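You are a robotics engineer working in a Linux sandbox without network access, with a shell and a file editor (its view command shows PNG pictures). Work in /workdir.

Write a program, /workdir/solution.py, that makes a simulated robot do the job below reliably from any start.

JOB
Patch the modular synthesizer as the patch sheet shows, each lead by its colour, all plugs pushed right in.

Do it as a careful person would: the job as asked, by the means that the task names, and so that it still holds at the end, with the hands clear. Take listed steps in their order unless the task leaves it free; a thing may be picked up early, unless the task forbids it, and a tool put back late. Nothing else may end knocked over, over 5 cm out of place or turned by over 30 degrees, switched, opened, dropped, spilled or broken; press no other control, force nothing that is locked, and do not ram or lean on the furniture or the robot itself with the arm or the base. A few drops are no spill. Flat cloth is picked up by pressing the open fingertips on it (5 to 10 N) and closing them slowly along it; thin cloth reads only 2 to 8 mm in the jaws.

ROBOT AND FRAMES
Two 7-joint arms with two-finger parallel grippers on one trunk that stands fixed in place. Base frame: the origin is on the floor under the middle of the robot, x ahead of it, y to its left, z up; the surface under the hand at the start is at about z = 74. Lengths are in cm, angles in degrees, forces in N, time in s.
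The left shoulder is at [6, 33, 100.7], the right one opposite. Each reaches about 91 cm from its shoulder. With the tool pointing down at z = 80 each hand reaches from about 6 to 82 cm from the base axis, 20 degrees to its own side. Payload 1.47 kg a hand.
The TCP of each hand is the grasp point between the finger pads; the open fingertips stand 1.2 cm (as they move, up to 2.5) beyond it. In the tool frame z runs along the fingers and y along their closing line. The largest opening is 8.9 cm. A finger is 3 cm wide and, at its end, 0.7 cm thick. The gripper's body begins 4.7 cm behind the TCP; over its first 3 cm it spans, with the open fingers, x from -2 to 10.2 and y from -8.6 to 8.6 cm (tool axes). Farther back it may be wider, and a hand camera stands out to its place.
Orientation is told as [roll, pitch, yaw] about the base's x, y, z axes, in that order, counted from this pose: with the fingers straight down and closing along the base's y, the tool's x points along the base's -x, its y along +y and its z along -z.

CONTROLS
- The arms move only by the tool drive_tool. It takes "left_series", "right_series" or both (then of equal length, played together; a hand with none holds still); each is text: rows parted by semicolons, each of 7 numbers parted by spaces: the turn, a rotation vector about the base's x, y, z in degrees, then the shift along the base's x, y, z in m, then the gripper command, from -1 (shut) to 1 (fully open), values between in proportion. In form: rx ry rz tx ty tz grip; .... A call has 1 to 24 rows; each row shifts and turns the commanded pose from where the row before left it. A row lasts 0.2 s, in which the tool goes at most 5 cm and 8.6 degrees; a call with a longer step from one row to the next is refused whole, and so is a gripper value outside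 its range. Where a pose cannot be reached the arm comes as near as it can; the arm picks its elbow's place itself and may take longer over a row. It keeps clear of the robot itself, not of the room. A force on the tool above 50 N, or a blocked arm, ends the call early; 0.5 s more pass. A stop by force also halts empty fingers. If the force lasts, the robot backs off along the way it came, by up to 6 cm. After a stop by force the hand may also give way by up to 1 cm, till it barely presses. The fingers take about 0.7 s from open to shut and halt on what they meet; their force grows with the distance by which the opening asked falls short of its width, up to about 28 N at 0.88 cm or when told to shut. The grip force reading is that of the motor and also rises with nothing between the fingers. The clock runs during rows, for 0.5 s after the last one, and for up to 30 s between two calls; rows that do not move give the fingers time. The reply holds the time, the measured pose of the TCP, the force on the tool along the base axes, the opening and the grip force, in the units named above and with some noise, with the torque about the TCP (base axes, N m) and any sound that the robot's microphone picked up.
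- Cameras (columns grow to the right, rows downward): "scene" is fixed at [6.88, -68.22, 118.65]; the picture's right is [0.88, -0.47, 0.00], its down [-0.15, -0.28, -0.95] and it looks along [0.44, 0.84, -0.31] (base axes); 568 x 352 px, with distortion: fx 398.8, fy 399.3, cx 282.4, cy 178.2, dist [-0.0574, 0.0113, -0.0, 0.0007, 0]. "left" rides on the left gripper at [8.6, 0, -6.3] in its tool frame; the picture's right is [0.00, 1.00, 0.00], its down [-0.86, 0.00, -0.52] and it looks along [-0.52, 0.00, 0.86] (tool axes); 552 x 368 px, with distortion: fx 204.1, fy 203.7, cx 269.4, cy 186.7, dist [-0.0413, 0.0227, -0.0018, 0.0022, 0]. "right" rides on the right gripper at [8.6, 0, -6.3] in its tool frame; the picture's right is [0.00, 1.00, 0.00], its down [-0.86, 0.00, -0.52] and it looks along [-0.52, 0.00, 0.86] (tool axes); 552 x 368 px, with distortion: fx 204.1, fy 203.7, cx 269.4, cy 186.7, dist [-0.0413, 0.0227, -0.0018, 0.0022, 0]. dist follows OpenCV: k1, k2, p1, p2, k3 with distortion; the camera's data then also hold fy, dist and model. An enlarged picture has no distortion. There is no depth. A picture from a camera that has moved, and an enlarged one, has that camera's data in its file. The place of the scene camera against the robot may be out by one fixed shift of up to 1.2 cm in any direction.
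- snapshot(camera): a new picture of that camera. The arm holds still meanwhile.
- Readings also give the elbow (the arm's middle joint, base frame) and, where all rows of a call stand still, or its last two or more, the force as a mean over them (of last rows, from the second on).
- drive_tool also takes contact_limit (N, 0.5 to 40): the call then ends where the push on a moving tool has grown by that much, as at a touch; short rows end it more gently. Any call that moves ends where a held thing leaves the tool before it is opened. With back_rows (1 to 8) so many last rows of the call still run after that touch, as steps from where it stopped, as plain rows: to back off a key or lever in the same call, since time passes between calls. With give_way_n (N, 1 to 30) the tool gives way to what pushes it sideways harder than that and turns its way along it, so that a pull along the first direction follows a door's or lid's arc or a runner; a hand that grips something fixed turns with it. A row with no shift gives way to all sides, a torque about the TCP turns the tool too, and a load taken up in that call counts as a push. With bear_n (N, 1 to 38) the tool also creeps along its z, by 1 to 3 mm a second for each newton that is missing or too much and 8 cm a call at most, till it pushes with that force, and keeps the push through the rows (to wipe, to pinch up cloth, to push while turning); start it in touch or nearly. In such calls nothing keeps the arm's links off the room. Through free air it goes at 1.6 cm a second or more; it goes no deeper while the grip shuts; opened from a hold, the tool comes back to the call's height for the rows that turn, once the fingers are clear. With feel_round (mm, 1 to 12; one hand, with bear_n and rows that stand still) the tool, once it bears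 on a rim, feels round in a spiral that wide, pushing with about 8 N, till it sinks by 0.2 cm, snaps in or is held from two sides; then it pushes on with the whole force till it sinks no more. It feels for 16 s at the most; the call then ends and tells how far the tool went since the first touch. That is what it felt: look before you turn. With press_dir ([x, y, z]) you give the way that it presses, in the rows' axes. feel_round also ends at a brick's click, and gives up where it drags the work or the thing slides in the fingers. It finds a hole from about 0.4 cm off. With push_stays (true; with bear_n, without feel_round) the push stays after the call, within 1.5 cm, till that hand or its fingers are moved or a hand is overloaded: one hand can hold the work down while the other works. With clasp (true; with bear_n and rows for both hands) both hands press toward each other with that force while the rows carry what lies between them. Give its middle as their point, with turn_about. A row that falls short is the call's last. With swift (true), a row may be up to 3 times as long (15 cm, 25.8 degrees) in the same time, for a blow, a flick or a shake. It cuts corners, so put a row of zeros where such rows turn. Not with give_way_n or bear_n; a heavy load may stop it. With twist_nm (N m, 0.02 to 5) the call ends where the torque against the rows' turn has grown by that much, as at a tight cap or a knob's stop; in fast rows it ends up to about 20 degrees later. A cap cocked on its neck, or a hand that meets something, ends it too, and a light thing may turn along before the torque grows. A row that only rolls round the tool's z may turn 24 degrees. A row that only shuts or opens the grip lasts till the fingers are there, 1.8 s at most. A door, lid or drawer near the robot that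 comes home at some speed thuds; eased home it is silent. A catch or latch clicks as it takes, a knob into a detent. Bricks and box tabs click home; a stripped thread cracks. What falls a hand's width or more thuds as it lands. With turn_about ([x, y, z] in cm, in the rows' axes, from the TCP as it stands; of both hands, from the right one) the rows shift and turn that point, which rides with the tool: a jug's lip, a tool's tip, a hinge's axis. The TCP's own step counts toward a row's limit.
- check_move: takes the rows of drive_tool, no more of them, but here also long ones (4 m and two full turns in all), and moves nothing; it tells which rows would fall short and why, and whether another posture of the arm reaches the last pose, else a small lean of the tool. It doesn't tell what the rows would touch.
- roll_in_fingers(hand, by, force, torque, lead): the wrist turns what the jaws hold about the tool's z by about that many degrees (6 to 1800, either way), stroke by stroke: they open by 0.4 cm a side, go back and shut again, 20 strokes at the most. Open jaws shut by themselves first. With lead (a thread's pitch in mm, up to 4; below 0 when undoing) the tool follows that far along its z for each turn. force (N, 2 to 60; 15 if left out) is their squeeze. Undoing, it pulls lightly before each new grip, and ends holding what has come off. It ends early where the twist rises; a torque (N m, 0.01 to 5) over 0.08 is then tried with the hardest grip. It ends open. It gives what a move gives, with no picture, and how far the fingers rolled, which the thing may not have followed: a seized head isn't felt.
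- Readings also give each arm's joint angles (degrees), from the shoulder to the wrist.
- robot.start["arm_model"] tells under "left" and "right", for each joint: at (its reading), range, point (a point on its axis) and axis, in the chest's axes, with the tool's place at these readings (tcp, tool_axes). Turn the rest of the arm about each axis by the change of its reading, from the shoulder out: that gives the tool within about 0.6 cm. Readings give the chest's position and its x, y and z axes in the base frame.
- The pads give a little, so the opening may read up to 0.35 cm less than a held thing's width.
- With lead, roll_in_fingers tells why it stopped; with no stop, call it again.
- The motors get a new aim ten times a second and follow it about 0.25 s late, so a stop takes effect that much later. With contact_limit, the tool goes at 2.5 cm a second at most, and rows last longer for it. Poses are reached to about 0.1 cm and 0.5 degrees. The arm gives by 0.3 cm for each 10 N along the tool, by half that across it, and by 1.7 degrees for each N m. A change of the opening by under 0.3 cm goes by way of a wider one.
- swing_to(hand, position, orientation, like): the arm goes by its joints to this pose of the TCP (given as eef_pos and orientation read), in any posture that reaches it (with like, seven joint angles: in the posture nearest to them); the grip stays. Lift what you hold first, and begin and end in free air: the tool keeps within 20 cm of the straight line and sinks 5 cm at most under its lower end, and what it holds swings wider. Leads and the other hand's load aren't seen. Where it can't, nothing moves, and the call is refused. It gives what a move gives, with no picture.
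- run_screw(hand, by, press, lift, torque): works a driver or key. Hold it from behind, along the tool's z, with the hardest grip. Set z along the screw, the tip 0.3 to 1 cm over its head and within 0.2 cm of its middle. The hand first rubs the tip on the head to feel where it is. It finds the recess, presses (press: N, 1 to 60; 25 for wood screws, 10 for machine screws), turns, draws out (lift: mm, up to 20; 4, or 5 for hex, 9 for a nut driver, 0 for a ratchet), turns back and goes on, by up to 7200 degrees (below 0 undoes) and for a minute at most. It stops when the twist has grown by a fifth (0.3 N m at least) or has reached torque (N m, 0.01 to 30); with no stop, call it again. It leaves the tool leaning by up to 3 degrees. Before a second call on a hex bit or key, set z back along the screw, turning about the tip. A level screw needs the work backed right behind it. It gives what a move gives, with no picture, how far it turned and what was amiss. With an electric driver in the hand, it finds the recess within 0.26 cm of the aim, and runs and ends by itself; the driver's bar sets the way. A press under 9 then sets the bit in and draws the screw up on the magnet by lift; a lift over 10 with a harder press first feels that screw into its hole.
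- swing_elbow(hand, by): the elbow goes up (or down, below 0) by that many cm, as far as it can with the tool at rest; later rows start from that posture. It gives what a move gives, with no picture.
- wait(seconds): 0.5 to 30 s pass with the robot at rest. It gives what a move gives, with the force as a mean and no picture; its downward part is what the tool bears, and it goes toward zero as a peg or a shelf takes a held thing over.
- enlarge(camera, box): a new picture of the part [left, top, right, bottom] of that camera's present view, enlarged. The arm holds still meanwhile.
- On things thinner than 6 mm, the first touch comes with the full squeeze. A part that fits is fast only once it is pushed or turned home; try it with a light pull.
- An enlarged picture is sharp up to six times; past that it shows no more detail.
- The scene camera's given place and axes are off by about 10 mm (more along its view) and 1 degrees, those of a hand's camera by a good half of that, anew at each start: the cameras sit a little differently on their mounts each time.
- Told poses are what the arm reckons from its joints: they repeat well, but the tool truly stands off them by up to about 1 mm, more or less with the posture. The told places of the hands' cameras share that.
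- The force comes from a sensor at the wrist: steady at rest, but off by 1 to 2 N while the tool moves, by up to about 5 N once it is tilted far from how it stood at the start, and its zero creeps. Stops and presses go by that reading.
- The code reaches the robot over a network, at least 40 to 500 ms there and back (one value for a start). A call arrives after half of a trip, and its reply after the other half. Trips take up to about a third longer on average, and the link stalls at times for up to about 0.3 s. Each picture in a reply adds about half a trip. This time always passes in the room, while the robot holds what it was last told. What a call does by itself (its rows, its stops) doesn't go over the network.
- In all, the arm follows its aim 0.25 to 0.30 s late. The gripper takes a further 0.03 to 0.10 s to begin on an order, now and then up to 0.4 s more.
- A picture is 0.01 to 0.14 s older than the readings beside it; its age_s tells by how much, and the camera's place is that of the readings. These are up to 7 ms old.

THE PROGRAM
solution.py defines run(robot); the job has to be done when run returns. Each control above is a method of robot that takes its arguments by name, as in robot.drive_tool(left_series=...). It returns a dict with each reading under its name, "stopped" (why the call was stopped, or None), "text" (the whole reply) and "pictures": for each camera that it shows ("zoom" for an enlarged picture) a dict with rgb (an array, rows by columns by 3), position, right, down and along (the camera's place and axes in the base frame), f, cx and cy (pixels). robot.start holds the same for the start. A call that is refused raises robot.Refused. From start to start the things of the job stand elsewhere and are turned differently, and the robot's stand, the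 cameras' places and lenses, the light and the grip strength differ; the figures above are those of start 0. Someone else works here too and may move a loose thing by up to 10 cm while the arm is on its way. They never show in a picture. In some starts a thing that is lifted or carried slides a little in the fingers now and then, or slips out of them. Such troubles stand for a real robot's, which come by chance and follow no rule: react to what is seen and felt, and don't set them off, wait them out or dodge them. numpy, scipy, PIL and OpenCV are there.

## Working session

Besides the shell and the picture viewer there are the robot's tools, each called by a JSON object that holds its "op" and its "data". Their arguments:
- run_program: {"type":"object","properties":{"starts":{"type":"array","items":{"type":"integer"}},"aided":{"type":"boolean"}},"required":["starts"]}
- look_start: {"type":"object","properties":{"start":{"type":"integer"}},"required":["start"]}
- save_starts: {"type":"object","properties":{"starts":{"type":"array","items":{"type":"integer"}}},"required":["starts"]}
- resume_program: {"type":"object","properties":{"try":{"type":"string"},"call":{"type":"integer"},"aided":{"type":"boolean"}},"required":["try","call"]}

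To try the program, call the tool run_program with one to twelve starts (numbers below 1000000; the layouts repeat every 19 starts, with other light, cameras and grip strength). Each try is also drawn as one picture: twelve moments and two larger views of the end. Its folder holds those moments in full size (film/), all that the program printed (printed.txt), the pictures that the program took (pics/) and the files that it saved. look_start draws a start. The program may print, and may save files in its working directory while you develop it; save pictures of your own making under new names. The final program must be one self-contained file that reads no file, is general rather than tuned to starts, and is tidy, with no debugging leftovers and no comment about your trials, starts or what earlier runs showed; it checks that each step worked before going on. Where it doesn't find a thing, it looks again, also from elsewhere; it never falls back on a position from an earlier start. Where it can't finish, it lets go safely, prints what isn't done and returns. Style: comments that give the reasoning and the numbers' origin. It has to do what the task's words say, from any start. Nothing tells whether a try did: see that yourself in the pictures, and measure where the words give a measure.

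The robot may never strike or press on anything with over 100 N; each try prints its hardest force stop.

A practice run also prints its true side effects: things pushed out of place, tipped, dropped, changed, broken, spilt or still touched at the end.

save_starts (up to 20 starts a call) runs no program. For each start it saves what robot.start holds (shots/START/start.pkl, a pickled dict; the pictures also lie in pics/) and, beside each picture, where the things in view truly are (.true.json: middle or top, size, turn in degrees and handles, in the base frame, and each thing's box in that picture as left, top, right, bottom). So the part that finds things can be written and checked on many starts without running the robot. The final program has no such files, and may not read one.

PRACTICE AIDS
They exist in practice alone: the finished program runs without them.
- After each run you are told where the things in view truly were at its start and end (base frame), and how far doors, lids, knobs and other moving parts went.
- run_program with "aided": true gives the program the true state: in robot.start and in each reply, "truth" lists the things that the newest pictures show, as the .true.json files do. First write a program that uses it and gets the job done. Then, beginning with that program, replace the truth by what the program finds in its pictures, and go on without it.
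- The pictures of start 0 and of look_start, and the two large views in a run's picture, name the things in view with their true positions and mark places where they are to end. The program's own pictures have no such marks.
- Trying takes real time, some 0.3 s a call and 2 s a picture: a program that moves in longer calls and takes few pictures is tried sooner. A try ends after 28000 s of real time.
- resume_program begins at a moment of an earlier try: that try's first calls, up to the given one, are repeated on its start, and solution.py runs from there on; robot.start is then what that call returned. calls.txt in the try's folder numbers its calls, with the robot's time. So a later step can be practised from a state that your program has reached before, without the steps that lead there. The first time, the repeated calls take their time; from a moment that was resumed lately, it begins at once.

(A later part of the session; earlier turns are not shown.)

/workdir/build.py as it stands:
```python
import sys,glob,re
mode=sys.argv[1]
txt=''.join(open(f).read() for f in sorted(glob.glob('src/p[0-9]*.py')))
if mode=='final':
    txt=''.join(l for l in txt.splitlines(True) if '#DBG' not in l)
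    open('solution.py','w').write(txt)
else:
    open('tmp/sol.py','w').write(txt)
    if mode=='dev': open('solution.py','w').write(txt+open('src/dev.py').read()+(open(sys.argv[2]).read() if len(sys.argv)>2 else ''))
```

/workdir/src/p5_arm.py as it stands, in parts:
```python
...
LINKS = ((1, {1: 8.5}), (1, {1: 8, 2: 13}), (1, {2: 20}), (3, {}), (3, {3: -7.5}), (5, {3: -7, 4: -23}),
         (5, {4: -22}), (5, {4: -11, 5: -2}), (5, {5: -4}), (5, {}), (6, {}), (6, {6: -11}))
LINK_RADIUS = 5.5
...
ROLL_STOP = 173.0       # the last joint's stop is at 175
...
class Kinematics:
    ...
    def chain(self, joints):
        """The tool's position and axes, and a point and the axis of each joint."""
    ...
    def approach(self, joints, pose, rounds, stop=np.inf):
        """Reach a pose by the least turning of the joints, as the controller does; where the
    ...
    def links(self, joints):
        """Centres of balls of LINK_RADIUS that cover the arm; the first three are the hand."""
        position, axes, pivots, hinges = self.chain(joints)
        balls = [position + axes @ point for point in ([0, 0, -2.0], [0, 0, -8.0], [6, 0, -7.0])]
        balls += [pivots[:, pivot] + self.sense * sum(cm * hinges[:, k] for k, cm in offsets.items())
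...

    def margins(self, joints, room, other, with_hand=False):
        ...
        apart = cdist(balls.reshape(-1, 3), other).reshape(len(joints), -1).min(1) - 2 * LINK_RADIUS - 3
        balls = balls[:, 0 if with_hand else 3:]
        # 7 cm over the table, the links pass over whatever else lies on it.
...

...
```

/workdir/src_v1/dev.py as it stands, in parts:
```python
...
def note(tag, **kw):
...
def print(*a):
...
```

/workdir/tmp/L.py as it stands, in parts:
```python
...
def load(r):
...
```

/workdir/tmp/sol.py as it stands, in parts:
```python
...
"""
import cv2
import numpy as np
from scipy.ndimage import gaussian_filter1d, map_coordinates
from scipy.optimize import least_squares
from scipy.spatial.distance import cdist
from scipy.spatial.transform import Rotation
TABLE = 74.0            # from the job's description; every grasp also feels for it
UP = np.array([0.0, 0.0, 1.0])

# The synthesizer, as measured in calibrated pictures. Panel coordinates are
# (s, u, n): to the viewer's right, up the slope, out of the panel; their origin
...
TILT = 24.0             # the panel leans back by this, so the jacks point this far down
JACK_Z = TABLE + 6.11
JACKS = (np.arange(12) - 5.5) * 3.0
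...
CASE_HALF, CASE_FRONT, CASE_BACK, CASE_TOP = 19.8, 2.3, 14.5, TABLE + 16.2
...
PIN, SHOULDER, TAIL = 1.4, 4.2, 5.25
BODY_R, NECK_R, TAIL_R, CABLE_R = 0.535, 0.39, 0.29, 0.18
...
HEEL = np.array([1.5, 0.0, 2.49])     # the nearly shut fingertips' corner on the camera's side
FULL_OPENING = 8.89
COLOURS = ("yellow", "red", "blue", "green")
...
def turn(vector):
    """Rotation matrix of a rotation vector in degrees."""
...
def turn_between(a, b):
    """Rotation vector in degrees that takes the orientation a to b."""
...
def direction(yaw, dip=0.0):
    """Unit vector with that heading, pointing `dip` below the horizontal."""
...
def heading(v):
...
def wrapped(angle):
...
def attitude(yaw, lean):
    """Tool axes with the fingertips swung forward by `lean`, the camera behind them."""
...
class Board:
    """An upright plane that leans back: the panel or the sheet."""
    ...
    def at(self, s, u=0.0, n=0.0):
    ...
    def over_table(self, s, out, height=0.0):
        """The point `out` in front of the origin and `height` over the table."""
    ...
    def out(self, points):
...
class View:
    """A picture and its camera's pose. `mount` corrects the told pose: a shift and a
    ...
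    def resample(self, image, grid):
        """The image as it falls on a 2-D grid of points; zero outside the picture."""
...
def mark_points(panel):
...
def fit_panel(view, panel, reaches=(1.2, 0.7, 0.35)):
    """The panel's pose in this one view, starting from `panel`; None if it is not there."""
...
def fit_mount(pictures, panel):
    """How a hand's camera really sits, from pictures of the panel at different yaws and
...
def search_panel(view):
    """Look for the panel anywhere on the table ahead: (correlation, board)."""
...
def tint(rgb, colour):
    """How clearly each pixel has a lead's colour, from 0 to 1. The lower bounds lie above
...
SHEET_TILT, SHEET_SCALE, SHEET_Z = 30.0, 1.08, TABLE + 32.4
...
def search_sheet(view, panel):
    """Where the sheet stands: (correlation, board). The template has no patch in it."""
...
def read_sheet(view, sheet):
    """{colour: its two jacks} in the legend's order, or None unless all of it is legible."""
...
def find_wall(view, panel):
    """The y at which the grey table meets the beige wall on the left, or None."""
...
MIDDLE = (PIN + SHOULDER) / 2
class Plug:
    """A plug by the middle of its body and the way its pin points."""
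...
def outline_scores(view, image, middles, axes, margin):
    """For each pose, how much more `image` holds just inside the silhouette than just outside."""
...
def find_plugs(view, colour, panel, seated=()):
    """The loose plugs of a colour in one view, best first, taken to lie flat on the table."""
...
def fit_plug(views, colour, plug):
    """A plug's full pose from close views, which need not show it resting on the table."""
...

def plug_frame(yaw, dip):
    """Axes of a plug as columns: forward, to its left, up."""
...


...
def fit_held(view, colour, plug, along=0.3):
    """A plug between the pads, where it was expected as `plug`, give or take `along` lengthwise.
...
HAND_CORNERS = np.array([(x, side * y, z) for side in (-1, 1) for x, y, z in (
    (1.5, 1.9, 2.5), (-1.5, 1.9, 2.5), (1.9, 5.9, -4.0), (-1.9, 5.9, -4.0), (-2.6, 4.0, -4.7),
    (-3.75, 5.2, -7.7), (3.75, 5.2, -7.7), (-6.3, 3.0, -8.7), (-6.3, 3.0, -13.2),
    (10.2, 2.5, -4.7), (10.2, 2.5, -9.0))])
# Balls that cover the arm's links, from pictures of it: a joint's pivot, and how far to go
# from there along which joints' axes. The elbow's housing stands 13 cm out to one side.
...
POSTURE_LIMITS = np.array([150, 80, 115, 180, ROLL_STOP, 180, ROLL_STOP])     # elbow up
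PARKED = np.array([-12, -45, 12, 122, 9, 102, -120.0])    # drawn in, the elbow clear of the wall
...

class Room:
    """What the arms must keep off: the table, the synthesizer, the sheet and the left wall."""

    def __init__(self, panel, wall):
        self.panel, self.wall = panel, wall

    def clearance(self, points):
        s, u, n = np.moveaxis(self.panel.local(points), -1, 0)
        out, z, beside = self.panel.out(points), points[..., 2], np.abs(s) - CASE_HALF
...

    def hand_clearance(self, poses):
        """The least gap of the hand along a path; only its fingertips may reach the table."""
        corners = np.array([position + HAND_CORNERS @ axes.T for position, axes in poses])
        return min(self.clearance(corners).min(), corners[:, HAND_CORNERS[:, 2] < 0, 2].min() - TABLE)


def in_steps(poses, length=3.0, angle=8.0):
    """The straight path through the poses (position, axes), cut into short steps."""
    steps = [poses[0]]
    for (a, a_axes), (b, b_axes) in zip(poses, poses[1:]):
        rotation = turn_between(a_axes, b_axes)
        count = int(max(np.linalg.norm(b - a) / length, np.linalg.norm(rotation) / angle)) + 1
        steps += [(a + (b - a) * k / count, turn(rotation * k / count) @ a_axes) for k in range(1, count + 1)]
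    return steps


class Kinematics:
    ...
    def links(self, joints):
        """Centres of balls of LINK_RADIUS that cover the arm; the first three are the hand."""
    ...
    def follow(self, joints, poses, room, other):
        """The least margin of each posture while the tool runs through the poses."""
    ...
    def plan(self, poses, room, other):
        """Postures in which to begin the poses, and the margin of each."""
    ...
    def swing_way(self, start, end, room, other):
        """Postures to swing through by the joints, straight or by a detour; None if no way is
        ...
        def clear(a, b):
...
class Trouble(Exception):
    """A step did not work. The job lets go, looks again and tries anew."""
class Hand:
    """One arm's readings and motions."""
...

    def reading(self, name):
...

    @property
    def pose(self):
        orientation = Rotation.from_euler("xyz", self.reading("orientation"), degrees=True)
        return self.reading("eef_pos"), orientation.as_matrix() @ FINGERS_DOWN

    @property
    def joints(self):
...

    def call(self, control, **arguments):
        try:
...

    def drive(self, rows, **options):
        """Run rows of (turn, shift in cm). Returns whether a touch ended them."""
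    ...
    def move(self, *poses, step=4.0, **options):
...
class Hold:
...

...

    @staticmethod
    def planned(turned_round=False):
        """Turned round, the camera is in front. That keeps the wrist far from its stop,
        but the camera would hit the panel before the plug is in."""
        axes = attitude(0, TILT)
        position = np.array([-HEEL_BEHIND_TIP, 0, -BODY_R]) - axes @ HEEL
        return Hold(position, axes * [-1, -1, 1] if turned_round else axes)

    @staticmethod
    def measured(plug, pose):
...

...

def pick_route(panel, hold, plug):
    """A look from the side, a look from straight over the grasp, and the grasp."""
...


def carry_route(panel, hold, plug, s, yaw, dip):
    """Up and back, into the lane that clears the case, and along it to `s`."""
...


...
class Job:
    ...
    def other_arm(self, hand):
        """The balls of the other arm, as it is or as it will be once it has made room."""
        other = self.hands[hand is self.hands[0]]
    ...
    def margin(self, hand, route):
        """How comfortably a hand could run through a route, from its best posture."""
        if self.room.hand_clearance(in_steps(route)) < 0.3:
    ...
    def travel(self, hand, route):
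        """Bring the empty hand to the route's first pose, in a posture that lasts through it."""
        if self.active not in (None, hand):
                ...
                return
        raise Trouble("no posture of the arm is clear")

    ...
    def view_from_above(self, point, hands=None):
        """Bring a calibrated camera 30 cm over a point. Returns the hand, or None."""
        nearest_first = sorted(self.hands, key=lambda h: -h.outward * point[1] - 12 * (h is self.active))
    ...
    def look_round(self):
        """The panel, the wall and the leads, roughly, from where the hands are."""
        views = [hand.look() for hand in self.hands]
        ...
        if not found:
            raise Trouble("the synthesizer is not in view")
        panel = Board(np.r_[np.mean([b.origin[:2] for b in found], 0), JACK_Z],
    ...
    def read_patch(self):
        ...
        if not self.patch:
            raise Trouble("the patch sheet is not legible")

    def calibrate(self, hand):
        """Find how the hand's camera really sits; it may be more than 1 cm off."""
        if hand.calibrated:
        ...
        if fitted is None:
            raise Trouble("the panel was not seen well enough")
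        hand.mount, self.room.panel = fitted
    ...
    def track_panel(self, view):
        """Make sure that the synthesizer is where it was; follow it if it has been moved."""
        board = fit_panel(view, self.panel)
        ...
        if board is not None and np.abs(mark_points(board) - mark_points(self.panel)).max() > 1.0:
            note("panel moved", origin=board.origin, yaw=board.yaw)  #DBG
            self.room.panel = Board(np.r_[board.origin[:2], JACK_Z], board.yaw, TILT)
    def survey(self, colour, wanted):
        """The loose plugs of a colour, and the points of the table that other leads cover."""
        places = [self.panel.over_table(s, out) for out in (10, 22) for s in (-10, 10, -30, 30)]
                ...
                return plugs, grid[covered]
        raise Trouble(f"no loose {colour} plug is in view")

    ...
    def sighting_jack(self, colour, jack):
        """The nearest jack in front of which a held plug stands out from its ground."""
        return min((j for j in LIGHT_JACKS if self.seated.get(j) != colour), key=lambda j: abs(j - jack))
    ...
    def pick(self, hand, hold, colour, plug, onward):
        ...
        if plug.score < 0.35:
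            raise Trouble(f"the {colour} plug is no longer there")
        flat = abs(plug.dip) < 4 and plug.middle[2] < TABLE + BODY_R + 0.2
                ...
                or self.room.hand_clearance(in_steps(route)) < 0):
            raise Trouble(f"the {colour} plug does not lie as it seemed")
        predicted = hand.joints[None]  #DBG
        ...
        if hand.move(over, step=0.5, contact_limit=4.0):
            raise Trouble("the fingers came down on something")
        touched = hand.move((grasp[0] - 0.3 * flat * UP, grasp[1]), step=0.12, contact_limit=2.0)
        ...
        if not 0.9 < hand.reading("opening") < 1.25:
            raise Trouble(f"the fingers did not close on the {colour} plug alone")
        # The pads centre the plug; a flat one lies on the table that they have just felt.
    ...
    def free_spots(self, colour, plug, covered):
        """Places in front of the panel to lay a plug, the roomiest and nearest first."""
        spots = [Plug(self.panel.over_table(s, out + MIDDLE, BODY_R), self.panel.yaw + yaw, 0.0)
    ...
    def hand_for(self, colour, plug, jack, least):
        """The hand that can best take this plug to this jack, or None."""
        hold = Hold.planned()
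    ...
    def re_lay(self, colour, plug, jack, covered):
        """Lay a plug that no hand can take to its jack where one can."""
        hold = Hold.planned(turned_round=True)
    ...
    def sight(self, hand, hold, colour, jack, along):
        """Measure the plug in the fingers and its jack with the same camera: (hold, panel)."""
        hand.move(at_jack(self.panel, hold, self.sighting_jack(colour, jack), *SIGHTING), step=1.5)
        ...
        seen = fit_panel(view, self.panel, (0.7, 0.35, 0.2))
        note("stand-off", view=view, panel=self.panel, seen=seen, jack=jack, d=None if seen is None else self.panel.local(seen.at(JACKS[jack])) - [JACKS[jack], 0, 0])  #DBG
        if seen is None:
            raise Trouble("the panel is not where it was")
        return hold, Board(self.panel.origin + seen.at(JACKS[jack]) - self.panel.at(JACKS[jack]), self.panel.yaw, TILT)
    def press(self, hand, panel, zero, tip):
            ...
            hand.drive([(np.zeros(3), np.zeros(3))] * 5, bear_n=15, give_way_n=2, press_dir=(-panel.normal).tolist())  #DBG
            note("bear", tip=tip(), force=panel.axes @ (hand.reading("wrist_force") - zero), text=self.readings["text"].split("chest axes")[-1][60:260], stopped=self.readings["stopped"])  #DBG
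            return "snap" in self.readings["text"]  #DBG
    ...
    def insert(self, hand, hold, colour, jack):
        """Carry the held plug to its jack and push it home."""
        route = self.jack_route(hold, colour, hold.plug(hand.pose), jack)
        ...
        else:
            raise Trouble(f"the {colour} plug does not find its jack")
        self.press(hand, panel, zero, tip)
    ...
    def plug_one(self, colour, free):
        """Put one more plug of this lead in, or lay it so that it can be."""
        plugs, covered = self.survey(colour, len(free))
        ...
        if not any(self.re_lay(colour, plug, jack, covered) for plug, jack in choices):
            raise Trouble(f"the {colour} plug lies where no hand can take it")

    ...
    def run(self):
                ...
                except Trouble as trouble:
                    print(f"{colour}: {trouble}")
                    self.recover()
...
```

View /workdir/tmp/m.png

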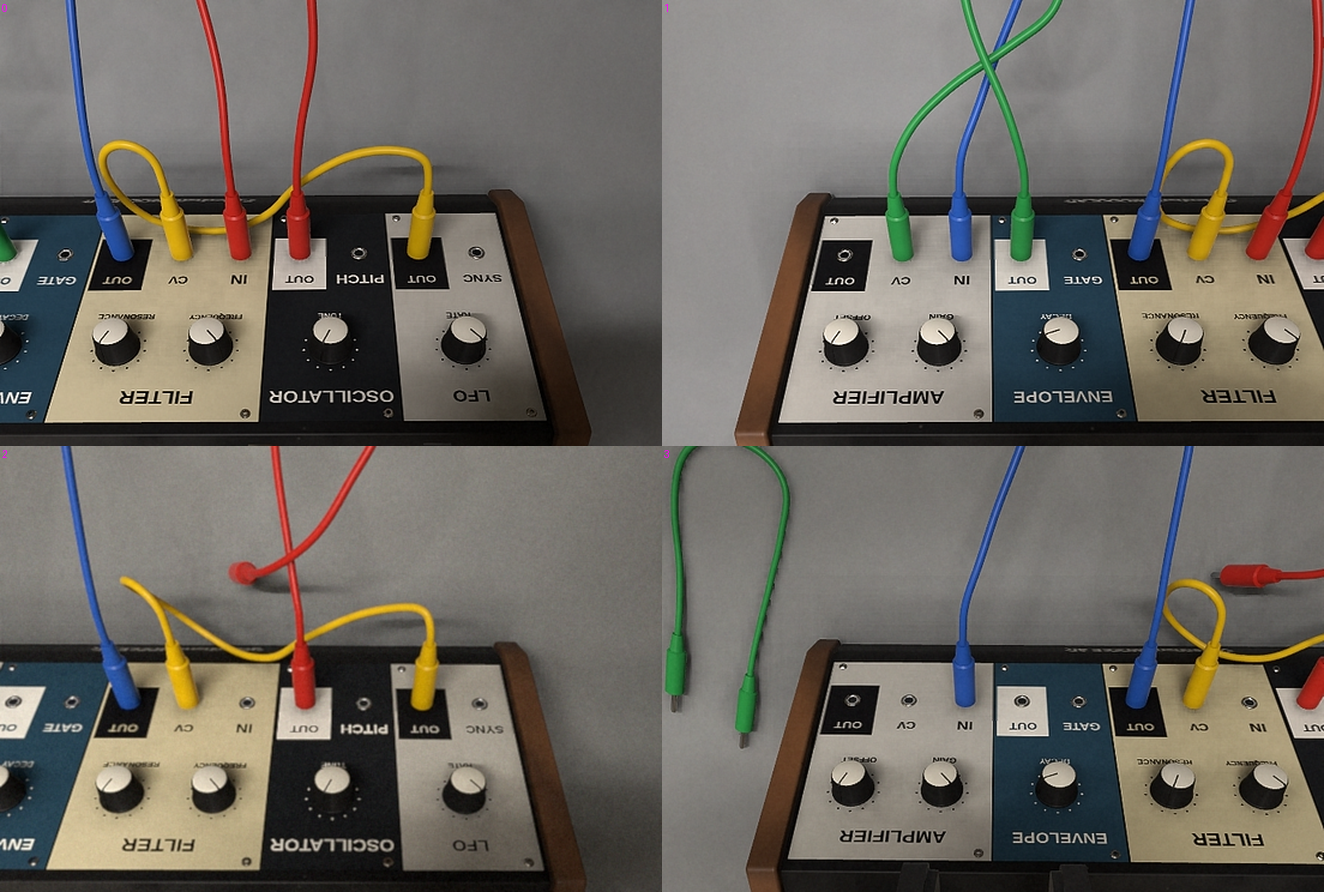

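```bash
cd /workdir && python3 - <<'E'
s=open('src/p1_geometry.py').read()
s=s.replace("from scipy.spatial.distance import cdist","from scipy.spatial import ConvexHull\nfrom scipy.spatial.distance import cdist")
s=s.replace('"""\nimport cv2','"""\nfrom collections import Counter\n\nimport cv2')
open('src/p1_geometry.py','w').write(s)

s=open('src/p4_plugs.py').read()
s=s.replace('''def plug_frame(yaw, dip):''','''def stick_out(view, colour, panel, jack):
    """How far a plug stands out from its home in a jack, or None if it is not in it."""
    rows = np.array([(n, s) for n in np.arange(-0.3, PIN, 0.04) for s in np.linspace(-0.1, 0.1, 5)])
    scores = outline_scores(view, cv2.GaussianBlur(tint(view.rgb, colour), (0, 0), 1.0),
                            panel.at(JACKS[jack] + rows[:, 1], 0, MIDDLE - PIN + rows[:, 0]),
                            np.tile(-panel.normal, (len(rows), 1)), 0.12)
    return rows[scores.argmax(), 0] if scores.max() > 0.35 else None


def plug_frame(yaw, dip):''')
open('src/p4_plugs.py','w').write(s)

s=open('src/p5_arm.py').read()
s=s.replace('''# Balls that cover the arm's links''','''HAND_HULLS = [ConvexHull(HAND_CORNERS[part]).equations       # the fingers, and all behind them
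              for part in (HAND_CORNERS[:, 2] >= -4.0, HAND_CORNERS[:, 2] <= -4.0)]
# Balls that cover the arm's links''',1)
old=s[s.index("class Room:"):s.index("    def clearance(self")]
new='''class Room:
    """What the arms must keep off: the table, the synthesizer with the plugs that are
    in it (`seated`, colours by jack), the sheet and the left wall."""

    def __init__(self, panel, wall):
        self.panel, self.wall, self.seated = panel, wall, {}

'''
s=s.replace(old,new)
old=s[s.index("    def hand_clearance(self"):s.index("def in_steps")]
new='''    def hand_clearance(self, poses):
        """The least gap of the hand along a path; only its fingertips may reach the table."""
        positions, axes = (np.array(part) for part in zip(*in_steps(poses)))
        corners = positions[:, None] + HAND_CORNERS @ axes.transpose(0, 2, 1)
        heights = corners[..., 2] - TABLE + 0.8 * (HAND_CORNERS[:, 2] > 0)
        # The case's slanted edges and the plugs could poke in between the hand's corners.
        spikes = [self.panel.at(s * CASE_HALF, np.arange(-4.5, 11, 1.5), 0.3) for s in (-1, 1)]
        spikes += [self.panel.at(JACKS[jack], 0, np.arange(1.0, TAIL - PIN, 0.9)) for jack in self.seated]
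        local = (np.concatenate(spikes) - positions[:, None]) @ axes
        poke = min((local @ hull[:, :3].T + hull[:, 3]).max(-1).min() for hull in HAND_HULLS) - TAIL_R
        return min(self.clearance(corners).min(), heights.min(), poke)


'''
s=s.replace(old,new)
open('src/p5_arm.py','w').write(s)

s=open('src/p6_holds.py').read()
old=s[s.index("    @staticmethod\n    def planned"):s.index("    @staticmethod\n    def measured")]
new='''    @staticmethod
    def planned(lean=TILT, turned_round=False, heel=HEEL_BEHIND_TIP):
        """Turned round, the camera is in front. That keeps the wrist far from its stop,
        but the camera would hit the panel before the plug is in."""
        axes = attitude(0, lean)
        position = np.array([-heel, 0, -BODY_R]) - axes @ HEEL
        return Hold(position, axes * [-1, -1, 1] if turned_round else axes)

'''
s=s.replace(old,new)
old=s[s.index("def pick_route"):s.index("def carry_route")]
new='''def pick_route(room, hold, plug):
    """A look from the roomier side, a look from straight over the grasp, and the grasp."""
    grasp = hold.pose(plug.tip, plug.yaw, plug.dip)
    position, axes = backed(grasp, HOVER)
    sides = [(position + 6.5 * direction(plug.yaw + side) + 3 * UP, axes) for side in (-90, 90)]
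    aside = max(sides, key=lambda pose: min(room.hand_clearance([pose]), 3.0)
                - 0.01 * np.linalg.norm(pose[0] - room.panel.over_table(0, 14)))
    return [aside, (position, axes), grasp]


'''
s=s.replace(old,new)
open('src/p6_holds.py','w').write(s)
E
cat > src/p7_job.py <<'E'


# ---------------------------------------------------------------------------- the job

# Going in, a jack's spring resists with up to 9 N and then snaps into the pin's groove.
# From about 17 N on, the plug slides in the fingers.
RIM_PUSH, HOME_PUSH = 7.0, 14.0
AIMS = ((0, 0), (0, 0), (0, 0.25), (0, -0.25), (0.25, 0), (-0.25, 0))    # a jack takes a pin 0.15 off
HOME = 0.25             # a plug seen to stick out by less is right in; the measure is good to 0.1
ATTEMPTS = 8            # for each lead in each round


class Job:
    def __init__(self, robot):
        self.robot, self.readings = robot, dict(robot.start)
        self.hands = [Hand(robot, side, self.readings) for side in ("left", "right")]
        self.room = self.active = None      # the active hand is the one that isn't parked
        self.patch, self.last_seen = {}, {}
        self.way_back = []                  # while a plug is held: back to where it lay
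        self.setbacks = Counter()           # by hand, since the last plug went in

    @property
    def panel(self):
        return self.room.panel

    @property
    def seated(self):
        return self.room.seated

    # ---- getting about

    def other_arm(self, hand):
        """The balls of the other arm, as it is or as it will be once it has made room."""
        other = self.hands[hand is self.hands[0]]
        return other.model.links((PARKED if other is self.active else other.joints)[None])[0]

    def margin(self, hand, route):
        """How comfortably a hand could run through a route, from its best posture."""
        if self.room.hand_clearance(route) < 0.2:
            return -99.0
        return hand.model.plan([raised(route[0])] + route, self.room, self.other_arm(hand))[1].max(initial=-99.0)

    def margin_now(self, hand, route):
        """The same from the posture that it has."""
        if self.room.hand_clearance(route) < 0:
            return -99.0
        return hand.model.follow(hand.joints[None], [hand.pose] + route, self.room, self.other_arm(hand))[0]

    def swing(self, hand, joints, pose=None):
        """Swing the empty hand to a posture, if there is a clear way."""
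        way = hand.model.swing_way(hand.joints, joints, self.room, self.other_arm(hand))
        for via in way or ():
            hand.swing(via, pose if via is way[-1] else None)
        note("swung", n=len(way or ()), aim=joints, off=hand.joints - joints)  #DBG
        return way is not None

    def travel(self, hand, route):
        """Bring the empty hand to the route's first pose, in a posture that lasts through it."""
        if self.active not in (None, hand):
            self.park(self.active)
        self.active, over = hand, [raised(hand.pose), raised(route[0])]
        postures, margins = hand.model.plan(over[1:] + route, self.room, self.other_arm(hand))
        direct = self.margin_now(hand, over + route)
        note("travel", side=hand.side, margin=margins.max(initial=-99.0), direct=direct, joints=hand.joints)  #DBG
        if (direct > max(margins.max(initial=0) - 0.7, 0) and (np.abs(hand.joints) < POSTURE_LIMITS + 3).all()
                and self.room.hand_clearance(over) > 2):
            return hand.move(*over, route[0])
        hand.move(over[0])
        # Of equally clear postures, the one that leaves the joints nearest to their middles.
        merits = margins - np.abs(postures - PARKED)[:, :6].sum(1) / 150
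        for k in np.argsort(-merits)[:8]:
            if margins[k] > 0 and self.swing(hand, postures[k], over[1]):
                return hand.move(route[0])
        raise Trouble("no posture of the arm is clear")

    def park(self, hand):
        self.active = hand
        hand.move(raised(hand.pose))
        if not self.swing(hand, PARKED):
            raise Trouble(f"the {hand.side} arm finds no clear way back")
        self.active = None

    def view_from_above(self, point):
        """Bring a calibrated camera 30 cm over a point. Returns the hand, or None."""
        for hand in sorted(self.hands, key=lambda h: -h.outward * point[1] - 12 * (h is self.active)):
            azimuth = heading(point - hand.model.shoulder)
            for yaw in (self.panel.yaw, azimuth + 25 * hand.outward, azimuth - 25 * hand.outward):
                pose = viewpoint(point, 30.0, yaw, 0.0)
                if self.margin(hand, [pose]) > 1:
                    self.calibrate(hand)
                    self.travel(hand, [pose])
                    return hand
        return None

    # ---- finding things

    def look_round(self):
        """The panel, the wall and the leads, roughly, from where the hands are."""
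        views = [hand.look() for hand in self.hands]
        found = [search_panel(view) for view in views]
        found = [fit_panel(view, board) for view, (score, board) in zip(views, found) if score > 0.5]
        found = [board for board in found if board is not None]
        if not found:
            raise Trouble("the synthesizer is not in view")
        panel = Board(np.r_[np.mean([b.origin[:2] for b in found], 0), JACK_Z],
                      np.mean([b.yaw for b in found]), TILT)
        # An unseen wall is taken to be as near as the left arm leaves room for.
        self.room = Room(panel, (find_wall(views[0], panel) or 48.0) - 1.0)
        self.wall_picture = views[0].picture
        for colour in COLOURS:
            plugs = [plug for view in views for plug in find_plugs(view, colour, panel)]
            if plugs:
                self.last_seen[colour] = max(plugs, key=lambda plug: plug.score).middle

    def read_patch(self):
        wide = View(self.robot.start["pictures"]["scene"])
        middle = self.panel.over_table(0, -26, SHEET_Z - 5 - TABLE)
        reply = self.hands[0].call("enlarge", camera="scene", box=zoom_box(wide, middle, 2.3))
        view = View(reply["pictures"]["zoom"])
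        score, sheet = search_sheet(view, self.panel)
        self.patch = read_sheet(view, sheet) if score > 0.55 else None
        note("sheet", score=score, patch=self.patch)  #DBG
        if not self.patch:
            raise Trouble("the patch sheet is not legible")

    def calibrate(self, hand):
        """Find how the hand's camera really sits; it may be more than 1 cm off."""
        if hand.calibrated:
            return
        pictures = []
        for yaw, lean in ((0, 5), (45, 20), (10, 38), (-30, 20), (25, 0)):
            target = self.panel.at(-3 * hand.outward, 3.0)
            pose = viewpoint(target, 24.0, self.panel.yaw + yaw * hand.outward, lean)
            if len(pictures) < 4 and self.margin(hand, [pose]) > 0.5:
                self.travel(hand, [pose])
                pictures.append(hand.look(target, 1.7).picture)
        fitted = fit_mount(pictures, self.panel)
        if fitted is None:
            raise Trouble("the panel was not seen well enough")
        hand.mount, self.room.panel = fitted
        hand.calibrated = True
        if hand is self.hands[0]:
            wall = find_wall(View(self.wall_picture, hand.mount), self.panel)
            self.room.wall = wall or self.room.wall
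        note("calibrated", side=hand.side, n=len(pictures), mount=hand.mount, origin=self.panel.origin, yaw=self.panel.yaw, wall=self.room.wall)  #DBG

    def track_panel(self, view):
        """Make sure that the synthesizer is where it was; follow it if it has been moved."""
        board = fit_panel(view, self.panel)
        if board is None:
            score, board = search_panel(view)
            board = fit_panel(view, board) if score > 0.5 else None
        if board is not None and np.abs(mark_points(board) - mark_points(self.panel)).max() > 1.0:
            note("panel moved", origin=board.origin, yaw=board.yaw)  #DBG
            self.room.panel = Board(np.r_[board.origin[:2], JACK_Z], board.yaw, TILT)

    def survey(self, colour, wanted):
        """The loose plugs of a colour, and the points of the table that other leads cover."""
        places = [self.panel.over_table(s, out) for out in (10, 22) for s in (-10, 10, -30, 30)]
        if colour in self.last_seen:
            known = self.last_seen[colour]
            places = [known] + sorted(places, key=lambda place: np.linalg.norm(place - known))
        for place in places:
            hand = self.view_from_above(place)
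            if hand is None:
                continue
            view = hand.look()
            self.track_panel(view)
            plugs = find_plugs(view, colour, self.panel, self.seated)
            plugs = [plug for plug in plugs if plug.score > plugs[0].score - 0.2][:wanted]
            note("survey", view=view, colour=colour, plugs=plugs, panel=self.panel, seated=dict(self.seated))  #DBG
            if plugs:
                self.last_seen[colour] = np.mean([plug.middle for plug in plugs], 0)
                grid = np.stack(np.meshgrid(np.arange(15, 70, 0.25), np.arange(-45, 55, 0.25), TABLE + 0.3), -1)[:, :, 0]
                others = np.max([tint(view.rgb, c) for c in COLOURS if c != colour], 0)
                covered = (view.resample(others, grid) > 0.4) & (self.room.clearance(grid) > 0)
                return plugs, grid[covered]
        raise Trouble(f"no loose {colour} plug is in view")

    # ---- taking a plug up and laying it down

    def sighting_jack(self, colour, jack):
        """The nearest jack in front of which a held plug stands out from its ground."""
        return min((j for j in LIGHT_JACKS if self.seated.get(j) != colour), key=lambda j: abs(j - jack))

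    def jack_route(self, hold, colour, plug, jack):
        column = self.sighting_jack(colour, jack)
        return (carry_route(self.panel, hold, plug, JACKS[column], self.panel.yaw, TILT)
                + [at_jack(self.panel, hold, column, *SIGHTING), at_jack(self.panel, hold, jack, 2.5, 2.5),
                   at_jack(self.panel, hold, jack, 0.0, 0.0)])

    def spot_route(self, hold, plug, spot):
        return (carry_route(self.panel, hold, plug, self.panel.local(spot.tip)[0], spot.yaw, spot.dip)
                + [hold.pose(spot.tip + height * UP, spot.yaw, spot.dip) for height in (4.0, 0.6)])

    def look_closely(self, hand, hold, colour, plug, onward):
        """Measure a plug from over its grasp, in a posture that lasts through onward(hold, plug)."""
        for _ in range(2):
            route = pick_route(self.room, hold, plug)
            self.travel(hand, route + onward(hold, plug))
            views = [hand.look(plug.middle, 3.0)]
            hand.move(route[1])
            views.append(hand.look(plug.middle, 3.5))
            rough = plug  #DBG
            plug = fit_plug(views, colour, plug)
            note("fit", views=views, colour=colour, rough=rough, plug=plug)  #DBG
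            if plug.score < 0.35:
                raise Trouble(f"the {colour} plug is no longer there")
            if abs(plug.dip) < 4 and plug.middle[2] < TABLE + BODY_R + 0.2:
                plug = Plug(np.r_[plug.middle[:2], TABLE + BODY_R], plug.yaw, 0.0)
            if self.margin_now(hand, pick_route(self.room, hold, plug)[1:] + onward(hold, plug)) > -0.5:
                return plug
        raise Trouble(f"the {colour} plug does not lie as it seemed")

    def pick(self, hand, hold, colour, plug, onward):
        """Take a plug and return how it is held."""
        self.calibrate(hand)
        plug = self.look_closely(hand, hold, colour, plug, onward)
        grasp, flat = hold.pose(plug.tip, plug.yaw, plug.dip), plug.dip == 0
        over = grasp[0] + 0.6 * UP, grasp[1]
        hand.move(backed(over, HOVER - 1), backed(over, 3.0))
        if hand.move(over, step=0.5, contact_limit=4.0):
            raise Trouble("the fingers came down on something")
        touched = hand.move((grasp[0] - 0.3 * flat * UP, grasp[1]), step=0.12, contact_limit=2.0)
        sunk = grasp[0][2] - hand.pose[0][2]  #DBG
        hand.open_to(0.0)
        note("grasp", touched=touched, sunk=sunk, flat=flat, opening=hand.reading("opening"), off=hand.pose[0] - grasp[0], q=hand.joints)  #DBG
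        if not hand.holds_plug:
            raise Trouble(f"the fingers did not close on the {colour} plug alone")
        self.way_back = [(hand.pose[0] + 0.6 * UP, hand.pose[1])]
        # The pads centre the plug; a flat one lies on the table that they have just felt.
        held = Hold.measured(plug, hand.pose)
        position = hold.position + (held.position - hold.position) * [1, 0, not (flat and touched)]
        return Hold(position, turn([0, turn_between(hold.axes, held.axes)[1], 0]) @ hold.axes)

    def lay_down(self, hand, route):
        hand.move(*route, step=2.0)
        hand.shift(-0.9 * UP, step=0.15, contact_limit=2.0)
        self.let_go(hand)

    def let_go(self, hand):
        self.way_back = []
        hand.open_to(LOOSE_OPENING)
        hand.move(backed(hand.pose, 5.0), step=2.0)
        hand.grip = 2 * READY_OPENING / FULL_OPENING - 1

    def hand_for(self, colour, plug, jack, least):
        """The hand that can best take this plug to this jack, or None."""
        hold = Hold.planned()
        route = pick_route(self.room, hold, plug) + self.jack_route(hold, colour, plug, jack)
        merits = {hand: min(margin, 2.5) + 0.5 * (hand is self.active) - self.setbacks[hand]
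                  for hand in self.hands if (margin := self.margin(hand, route)) > least}
        return max(merits, key=merits.get, default=None)

    def free_spots(self, colour, plug, covered):
        """Places in front of the panel to lay a plug, the roomiest and nearest first."""
        spots = [Plug(self.panel.over_table(s, out + MIDDLE, BODY_R), self.panel.yaw + yaw, 0.0)
                 for s in range(-30, 31, 3) for out in (6, 9, 12) for yaw in (-30, -10, 10, 30)]
        for jack in (j for j, c in self.seated.items() if c == colour):      # within the cable's reach
            spots = [spot for spot in spots if 4 < abs(self.panel.local(spot.tip)[0] - JACKS[jack]) < 14]

        def merit(spot):
            along = np.clip((covered - spot.middle) @ spot.axis, -3.0, 2.0)
            gaps = np.linalg.norm(covered - spot.middle - along[:, None] * spot.axis, axis=1)
            return (10 * min(gaps.min(initial=9), 4.0) - 0.5 * np.linalg.norm(spot.middle - plug.middle)
                    - 0.1 * abs(wrapped(spot.yaw - plug.yaw)))

        return sorted(spots, key=merit, reverse=True)

    def re_lay(self, colour, plug, jack, covered):
        """Lay a plug that no hand can take to its jack where one can."""
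        holds = [Hold.planned(lean, turned_round, 3.5) for lean in (TILT, 0.0) for turned_round in (True, False)]
        grips = [(hand, hold) for hold in holds for hand in self.hands
                 if self.margin(hand, pick_route(self.room, hold, plug)) > 0.5]
        for spot in self.free_spots(colour, plug, covered)[:60] if grips else ():
            # The cable may turn the plug back a little once it is let go.
            sprung = Plug(spot.middle, spot.yaw + np.clip(wrapped(plug.yaw - spot.yaw), -10, 10), 0.0)
            for hand, hold in grips if self.hand_for(colour, sprung, jack, 1.5) else ():
                if self.margin(hand, pick_route(self.room, hold, plug) + self.spot_route(hold, plug, spot)) > 0.5:
                    note("re-lay", side=hand.side, spot=spot, hold=holds.index(hold))  #DBG
                    held = self.pick(hand, hold, colour, plug, lambda h, p: self.spot_route(h, p, spot))
                    self.last_seen[colour] = spot.middle
                    self.lay_down(hand, self.spot_route(held, held.plug(hand.pose), spot))
                    return True
        return False

    # ---- plugging in

    def sight(self, hand, hold, colour, jack):
        """Measure the plug in the fingers and its jack with the same camera: (hold, panel)."""
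        hand.move(at_jack(self.panel, hold, self.sighting_jack(colour, jack), *SIGHTING), step=1.5)
        if not hand.holds_plug:
            raise Trouble(f"the {colour} plug has slid out of the pads")
        expected = hold.plug(hand.pose)
        view = hand.look(expected.middle, 5.0)
        plug = fit_held(view, colour, expected)
        note("in hand", view=view, colour=colour, expected=expected, plug=plug, d=(plug.tip - expected.tip) @ plug_frame(expected.yaw, expected.dip), pose=hand.pose, opening=hand.reading("opening"))  #DBG
        if plug.score > 0.15:
            hold = Hold.measured(plug, hand.pose)
        hand.move(at_jack(self.panel, hold, jack, 2.5, 2.5), at_jack(self.panel, hold, jack, 0.0, 1.5), step=1.5)
        view = hand.look(self.panel.at(JACKS[jack]), 1.5)
        seen = fit_panel(view, self.panel, (0.7, 0.35, 0.2))
        note("stand-off", view=view, panel=self.panel, seen=seen, jack=jack, d=None if seen is None else self.panel.local(seen.at(JACKS[jack])) - [JACKS[jack], 0, 0])  #DBG
        if seen is None:
            raise Trouble("the panel is not where it was")
        return hold, Board(self.panel.origin + seen.at(JACKS[jack]) - self.panel.at(JACKS[jack]), self.panel.yaw, TILT)

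    def press(self, hand, hold, panel):
        """Push along the jack's axis in short steps and yield sideways, or the pin would jam.
        Returns how deep it got."""
        zero = hand.reading("wrist_force")
        trace = []  #DBG
        for _ in range(16):
            force = panel.axes @ (hand.reading("wrist_force") - zero)
            depth = -panel.local(hold.plug(hand.pose).tip)[2]
            trace.append("%.2f:%.0f,%.0f,%.0f" % (depth, *force))  #DBG
            if force[2] > (HOME_PUSH if depth > 0.4 else RIM_PUSH):
                break
            hand.drive([(np.zeros(3), np.r_[0.015 * force[:2], -0.25] @ panel.axes)])
        # The arm springs by 1 cm for 30 N: take the load off, without pulling.
        hand.drive([(np.zeros(3), force[2] / 30 * panel.normal)])
        note("press", trace=" ".join(trace), snapped=hand.snapped, rest=panel.axes @ (hand.reading("wrist_force") - zero))  #DBG
        return depth

    def push_home(self, hand, hold, panel, jack, sticks_out):
        """Grip a plug that its jack already bears, fully and well back, and push it right home."""
        hand.move(at_jack(panel, hold, jack, -0.3, sticks_out + 0.6 - PIN), step=1.0)
        hand.open_to(0.0)
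        if hand.holds_plug:
            self.press(hand, hold, panel)
        self.let_go(hand)

    def insert(self, hand, hold, colour, jack):
        """Carry the held plug to its jack and push it home."""
        route = self.jack_route(hold, colour, hold.plug(hand.pose), jack)
        self.last_seen[colour] = (self.last_seen[colour] + self.panel.over_table(JACKS[jack], 8)) / 2
        hand.move(*route[:3], step=2.0)
        self.way_back = route[2::-1] + self.way_back
        for attempt, (aside, u) in enumerate(AIMS):
            if attempt < 2:         # a miss may have shifted the plug in the fingers
                hold, panel = self.sight(hand, hold, colour, jack)
            hand.move(at_jack(panel, hold, jack, u, 0.5, aside), step=0.6)
            hand.snapped = False
            depth = self.press(hand, hold, panel)
            if hand.snapped or depth > 0.9:
                self.seated[jack], self.way_back = colour, []
                self.setbacks.clear()
                hand.open_to(LOOSE_OPENING)
                return self.push_home(hand, hold, panel, jack, PIN - depth)
            hand.move(at_jack(panel, hold, jack, u, 1.0, aside), at_jack(panel, hold, jack, 2.5, 2.5), step=0.7)
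        raise Trouble(f"the {colour} plug does not find its jack")

    def plug_one(self, colour, free):
        """Put one more plug of this lead in, or lay it so that it can be."""
        plugs, covered = self.survey(colour, len(free))

        def merit(choice):
            # The other plug stays lying flat and in the open if this one moves away from it.
            plug, jack = choice
            s, others = self.panel.local(plug.tip)[0], [self.panel.local(p.tip)[0] for p in plugs if p is not plug]
            away = np.sign(s - others[0]) * (JACKS[jack] - others[0]) if others else 0
            return min(away, 10) - 0.1 * abs(JACKS[jack] - s)

        choices = sorted(((plug, jack) for plug in plugs for jack in free), key=merit,
                         reverse=sum(self.setbacks.values()) % 4 < 2)      # two failures: try the other
        for plug, jack in choices:
            hand = self.hand_for(colour, plug, jack, 0.3)
            if hand:
                note("choice", side=hand.side, colour=colour, jack=jack, plug=plug, merit=merit((plug, jack)))  #DBG
                hold = self.pick(hand, Hold.planned(), colour, plug, lambda h, p: self.jack_route(h, colour, p, jack))
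                return self.insert(hand, hold, colour, jack)
        if not any(self.re_lay(colour, plug, jack, covered) for plug, jack in choices):
            raise Trouble(f"the {colour} plug lies where no hand can take it")

    def recover(self):
        """After a setback: put a held plug back, open the fingers and get clear."""
        hand = self.active
        if hand is None:
            return
        self.setbacks[hand] += 1
        if self.way_back and hand.holds_plug:
            self.lay_down(hand, self.way_back)
        elif hand.grip < -0.9:
            self.let_go(hand)
        else:
            hand.move(backed(hand.pose, 5.0), step=2.0)

    def inspect(self):
        """Look at every plug that has been put in. Those that are no longer in their jacks are
        struck off; returns how far each of the others sticks out."""
        found = {}
        for half in (range(0, 6), range(6, 12)):
            point = self.panel.at(JACKS[half].mean(), 0, 2)
            hand = self.view_from_above(point)
            view = hand and hand.look(point, 2.3)
            seen = view and fit_panel(view, self.panel, (0.7, 0.35, 0.2))
            if not seen:
                raise Trouble("the plugs could not be inspected")
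            found.update({j: stick_out(view, self.seated[j], seen, j) for j in half if j in self.seated})
            note("final", view=view, panel=self.panel, found=found)  #DBG
        self.room.seated = {jack: self.seated[jack] for jack in found if found[jack] is not None}
        return {jack: found[jack] for jack in self.seated}

    def run(self):
        self.look_round()
        self.read_patch()
        for hand in self.hands:
            hand.open_to(READY_OPENING)
            self.park(hand)
        for colour, jacks in self.patch.items():
            for _ in range(ATTEMPTS):
                free = [jack for jack in jacks if jack not in self.seated]
                if not free:
                    break
                try:
                    self.plug_one(colour, free)
                except Trouble as trouble:
                    print(f"{colour}: {trouble}")
                    self.recover()
        found = self.inspect()
        print("in:", len(found), "worst %.2f" % max(found.values()))  #DBG
        self.park(self.active)


def run(robot):
    Job(robot).run()
E
python3 - <<'E'
s=open('/workdir/src/p5_arm.py').read()
s=s.replace('''    def call(self, control''','''    @property
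    def holds_plug(self):
        """The shut fingers read a plug's body, not its neck, a cable or two things."""
        return self.grip < -0.9 and 0.9 < self.reading("opening") < 1.25

    def call(self, control''')
open('/workdir/src/p5_arm.py','w').write(s)
E
python3 build.py dev
cat > tmp/t3.py <<'E'
import sys,time,pickle; sys.path.insert(0,'tmp')
import sol; from sol import *; from truth import things; from t1 import true_panel
sol.note=lambda *a,**k:None
WALL=[64,58.7,49,49,53.6,48.8,54.3,64,59,64,58.7,48.9,59,48.9,48.9,54,53.5,48.5,58.5]
PATCH={'yellow':[1,5],'red':[3,4],'blue':[6,9],'green':[8,10]}
class Fake:
    def __init__(s,i): s.start=pickle.load(open(f'shots/{i}/start.pkl','rb'))
def job(i):
    J=Job(Fake(i)); J.room=Room(true_panel(i),WALL[i])
    for h in('left','right'): J.readings[h+'_joint angles']=PARKED
    return J
def rate(J,c,p,j):
    hold=Hold.planned(); r=pick_route(J.room,hold,p)+J.jack_route(hold,c,p,j); hc=J.room.hand_clearance(r)
    return '%s%s'%tuple('%.0f'%m if (m:=J.margin(h,r))>0.3 else '-' for h in J.hands) if hc>=0.2 else 'xx'
if __name__=='__main__':
  for i in range(19):
    J=job(i); T=J.panel; s='%2d'%i; t=time.time()
    for c in COLOURS:
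        tr=sorted([x for x in things(i) if x['name']==c+' mini plug'],key=lambda x:-x['centre'][1]); s+=' |'+c[0]
        for x in tr:
            p=Plug(np.r_[(np.array(x['centre'])-0.2*direction(x['yaw']+90))[:2],TABLE+BODY_R],x['yaw']+90,0); s+=' '+rate(J,c,p,PATCH[c][0])
        for j in PATCH[c]: J.seated[j]=c
    J.room.seated={1:'yellow'}; s+=' |B'
    for yaw in (40,70,100): s+=' '+rate(J,'yellow',Plug(T.over_table(-27,12,0.535),T.yaw+yaw,0),5)
    J.room.seated={1:'yellow',5:'yellow',8:'green'}; s+=' |'
    for yaw in (-40,-70,-100): s+=' '+rate(J,'green',Plug(T.over_table(24,11,0.535),T.yaw+yaw,0),10)
    print(s,round(time.time()-t,1))
E
python3 tmp/t3.py
```

```text
 0 |y -- 2- |r 2- 2- |b 2- 22 |g -2 -2 |B 2- 2- 2- | 22 22 22 1.3
 1 |y 2- 2- |r 2- -- |b 22 22 |g -2 -2 |B 2- 2- 21 | -2 -2 -2 1.3
 2 |y -- -- |r 22 22 |b 22 22 |g 12 -2 |B 22 2- 2- | 22 -2 -2 1.4
 3 |y 2- 2- |r 22 22 |b -2 -1 |g -2 -1 |B 21 22 22 | -2 12 -2 1.3
 4 |y 1- 22 |r 22 22 |b 22 22 |g -2 -2 |B 22 2- 2- | -2 -2 -2 1.4
 5 |y -- -- |r 22 22 |b 22 22 |g -2 -2 |B 2- 2- 2- | -2 -2 -2 1.5
 6 |y 1- 2- |r 1- -- |b 22 -2 |g xx -1 |B 2- 2- 2- | -2 -2 -2 1.1
 7 |y 2- 2- |r 1- 1- |b 2- 2- |g -1 -- |B 2- 2- 2- | 22 -2 -2 1.2
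 8 |y 2- 1- |r 1- -- |b 22 22 |g 22 -2 |B 2- 2- 2- | 22 -2 -2 1.2
 9 |y 2- 2- |r 2- 2- |b 2- 2- |g 22 -2 |B 2- 2- 2- | 22 -2 -2 1.2
10 |y -- 2- |r 22 22 |b 22 22 |g -1 -- |B 2- 2- 2- | 22 -2 -2 1.3
11 |y 2- 2- |r -1 -2 |b 22 22 |g xx -2 |B 21 22 2- | 22 -2 -2 1.4
12 |y 0- 1- |r 2- 2- |b 22 22 |g -- -- |B 2- 2- 2- | 22 -2 -2 1.3
13 |y -- 1- |r 01 -1 |b 22 22 |g -2 -2 |B 2- 2- 2- | -2 -2 -2 1.3
14 |y 21 22 |r 22 22 |b -- -- |g -2 -2 |B 2- 22 2- | -2 -2 -2 1.4
15 |y 1- 1- |r 2- 2- |b 22 22 |g -2 -2 |B 2- 2- 2- | 22 -2 -2 1.2
16 |y -- -- |r 20 22 |b 22 22 |g -2 -2 |B 2- 22 22 | -2 -2 -2 1.3
17 |y 1- 1- |r 22 22 |b 22 12 |g -- -2 |B 2- 22 2- | -2 -2 -2 1.3
18 |y -- -- |r 22 22 |b 22 22 |g -- -1 |B 2- 2- 2- | 22 -2 -2 1.3
```

```bash
cd /workdir && python3 - <<'E'
s=open('src/p5_arm.py').read()
s=s.replace("(5, {}), (6, {}), (6, {6: -11}))","(5, {}), (6, {}))")
s=s.replace("for point in ([0, 0, -2.0], [0, 0, -8.0], [6, 0, -7.0])]","for point in ([0, 0, -2], [0, 0, -8], [6, 0, -7], [0, 0, -15])]")
s=s.replace("the first three are the hand","the first four are the hand").replace("0 if with_hand else 3:","0 if with_hand else 4:")
open('src/p5_arm.py','w').write(s)
E
python3 build.py dev
cat > tmp/t13.py <<'E'
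from t3 import *
J=job(0); K=J.hands[0].model; pos,ax,P,H=K.chain(PARKED[None]); print((P[0,6]-pos[0])@ax[0], (P[0,5]-pos[0])@ax[0])
for i in range(19):
    J=job(i); T=J.panel; s='%2d'%i
    for c in COLOURS:
        tr=sorted([x for x in things(i) if x['name']==c+' mini plug'],key=lambda x:-x['centre'][1]); s+=' |'+c[0]
        ps=[Plug(np.r_[(np.array(x['centre'])-0.2*direction(x['yaw']+90))[:2],TABLE+BODY_R],x['yaw']+90,0) for x in tr]
        rs=[rate(J,c,p,PATCH[c][0]) for p in ps]; s+=' '+' '.join(rs)
        if all(r in('--','xx') for r in rs):
            class Stop(Exception): pass
            def pick(hand,hold,colour,plug,onward): raise Stop()
            J.pick=pick; got=[]; sol.note=lambda t,**k:got.append(k); t=time.time()
            try: J.re_lay(c,ps[0],PATCH[c][0],np.zeros((0,3))); s+=' NOLAY'
            except Stop: k=got[-1]; s+=f" [{k['side'][0]} h{k['hold']} s{T.local(ps[0].middle)[0]:.0f}>{T.local(k['spot'].middle)[0]:.0f} y{ps[0].yaw:.0f}>{k['spot'].yaw:.0f} {time.time()-t:.0f}s]"
        for j in PATCH[c]: J.seated[j]=c
    print(s)
E
python3 tmp/t13.py
```

```text
[ -0.     0.   -14.98] [  3.8    6.58 -24.68]
 0 |y -- 2- |r 22 2- |b 22 22 |g -2 22
 1 |y 2- 2- |r 2- -- |b 22 22 |g 22 02
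 2 |y -- -- [l h0 s-30>-24 y-28>28 3s] |r 22 22 |b 22 22 |g 22 22
 3 |y 21 22 |r 22 22 |b -2 -1 |g -2 -1
 4 |y 1- 22 |r 22 22 |b 22 22 |g -2 -2
 5 |y -- -- [l h1 s-30>-27 y-25>9 1s] |r 22 22 |b 22 22 |g -2 -2
 6 |y 2- 2- |r 11 -2 |b 22 22 |g xx -1
 7 |y 2- 2- |r 1- 1- |b 2- 21 |g 11 2-
 8 |y 2- 1- |r 1- -- |b 22 22 |g 22 22
 9 |y 2- 2- |r 2- 2- |b 20 22 |g 22 22
10 |y -- 2- |r 22 22 |b 22 22 |g 21 2-
11 |y 2- 2- |r -2 -2 |b 22 22 |g xx -2
12 |y 0- 1- |r 2- 2- |b 22 22 |g 2- --
13 |y -- 1- |r 21 21 |b 22 22 |g 22 02
14 |y 22 22 |r 22 22 |b 1- -- |g 12 -2
15 |y 1- 1- |r 22 22 |b 22 22 |g -2 -2
16 |y -- -- [l h2 s-34>-27 y-12>-10 1s] |r 22 22 |b 22 22 |g 12 -2
17 |y 1- 1- |r 22 22 |b 22 22 |g -- -2
18 |y -- -- [l h0 s-27>-27 y-30>-29 0s] |r 22 22 |b 22 22 |g 0- -1
```

```bash
cd /workdir && sed -i 's/(5, {}), (6, {}))/(5, {}), (6, {6: -11}))/' src/p5_arm.py && python3 build.py dev && cat > tmp/t14.py <<'E'
from t3 import *
np.set_printoptions(precision=1,suppress=True,linewidth=170)
J=job(4); h=J.hands[1]; K=h.model; T=J.panel
pos,ax,P,H=K.chain(PARKED[None]); print((K.links(PARKED[None])[0][-1]-pos[0])@ax[0])
p=Plug(T.over_table(7,9,.535),-20,0); hold=Hold.planned(); r=pick_route(J.room,hold,p)+J.jack_route(hold,'blue',p,6); r=[raised(r[0])]+r
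f,m=K.plan(r,J.room,J.other_arm(h)); print(m.max()); q=f[m.argmax()][None]
for pose in in_steps(r):
    q=K.approach(q,pose,3,ROLL_STOP)[0]; b=K.links(q)[0]
    mm=K.margins(q,J.room,J.other_arm(h))[0]
    if mm<2.9: print(q[0],round(mm,1),(J.room.clearance(b)-7.5)[4:],(b[4:,2]-TABLE-12.5).min())
E
python3 tmp/t14.py | head -8
```

```text
[ -0.   0. -26.]
3.0
```

```bash
cd /workdir && python3 tmp/t13.py | tail -19
```

```text
 0 |y -- 2- |r 3- 3- |b 3- 32 |g -3 -3
 1 |y 2- 3- |r 3- -- |b 33 33 |g -3 -2
 2 |y -- -- [l h0 s-30>-24 y-28>28 3s] |r 23 32 |b 33 32 |g 13 -2
 3 |y 2- 3- |r 33 33 |b -3 -1 |g -2 -1
 4 |y 1- 23 |r 33 33 |b 33 33 |g -3 -3
 5 |y -- -- [l h1 s-30>-27 y-25>9 1s] |r 33 23 |b 33 33 |g -3 -2
 6 |y 1- 2- |r 1- -- |b 23 -3 |g xx -3
 7 |y 2- 2- |r 1- 1- |b 2- 3- |g -1 --
 8 |y 3- 3- |r 1- -- |b 33 33 |g 22 -2
 9 |y 2- 2- |r 2- 2- |b 3- 3- |g 23 -3
10 |y -- 2- |r 33 33 |b 33 33 |g -1 --
11 |y 3- 3- |r -1 -3 |b 33 33 |g xx -3
12 |y 0- 1- |r 3- 3- |b 33 32 |g -- -- [r h0 s29>21 y13>3 1s]
13 |y -- 1- |r 01 -1 |b 33 23 |g -3 -3
14 |y 31 33 |r 23 33 |b -- -- [r h0 s15>6 y24>22 2s] |g -3 -2
15 |y 1- 1- |r 2- 2- |b 33 33 |g -3 -3
16 |y -- -- [l h2 s-34>-27 y-12>-10 1s] |r 30 33 |b 23 33 |g -3 -2
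17 |y 1- 1- |r 32 33 |b 33 13 |g -3 -2
18 |y -- -- [l h0 s-27>-27 y-30>-29 0s] |r 33 33 |b 32 33 |g -- -1
```

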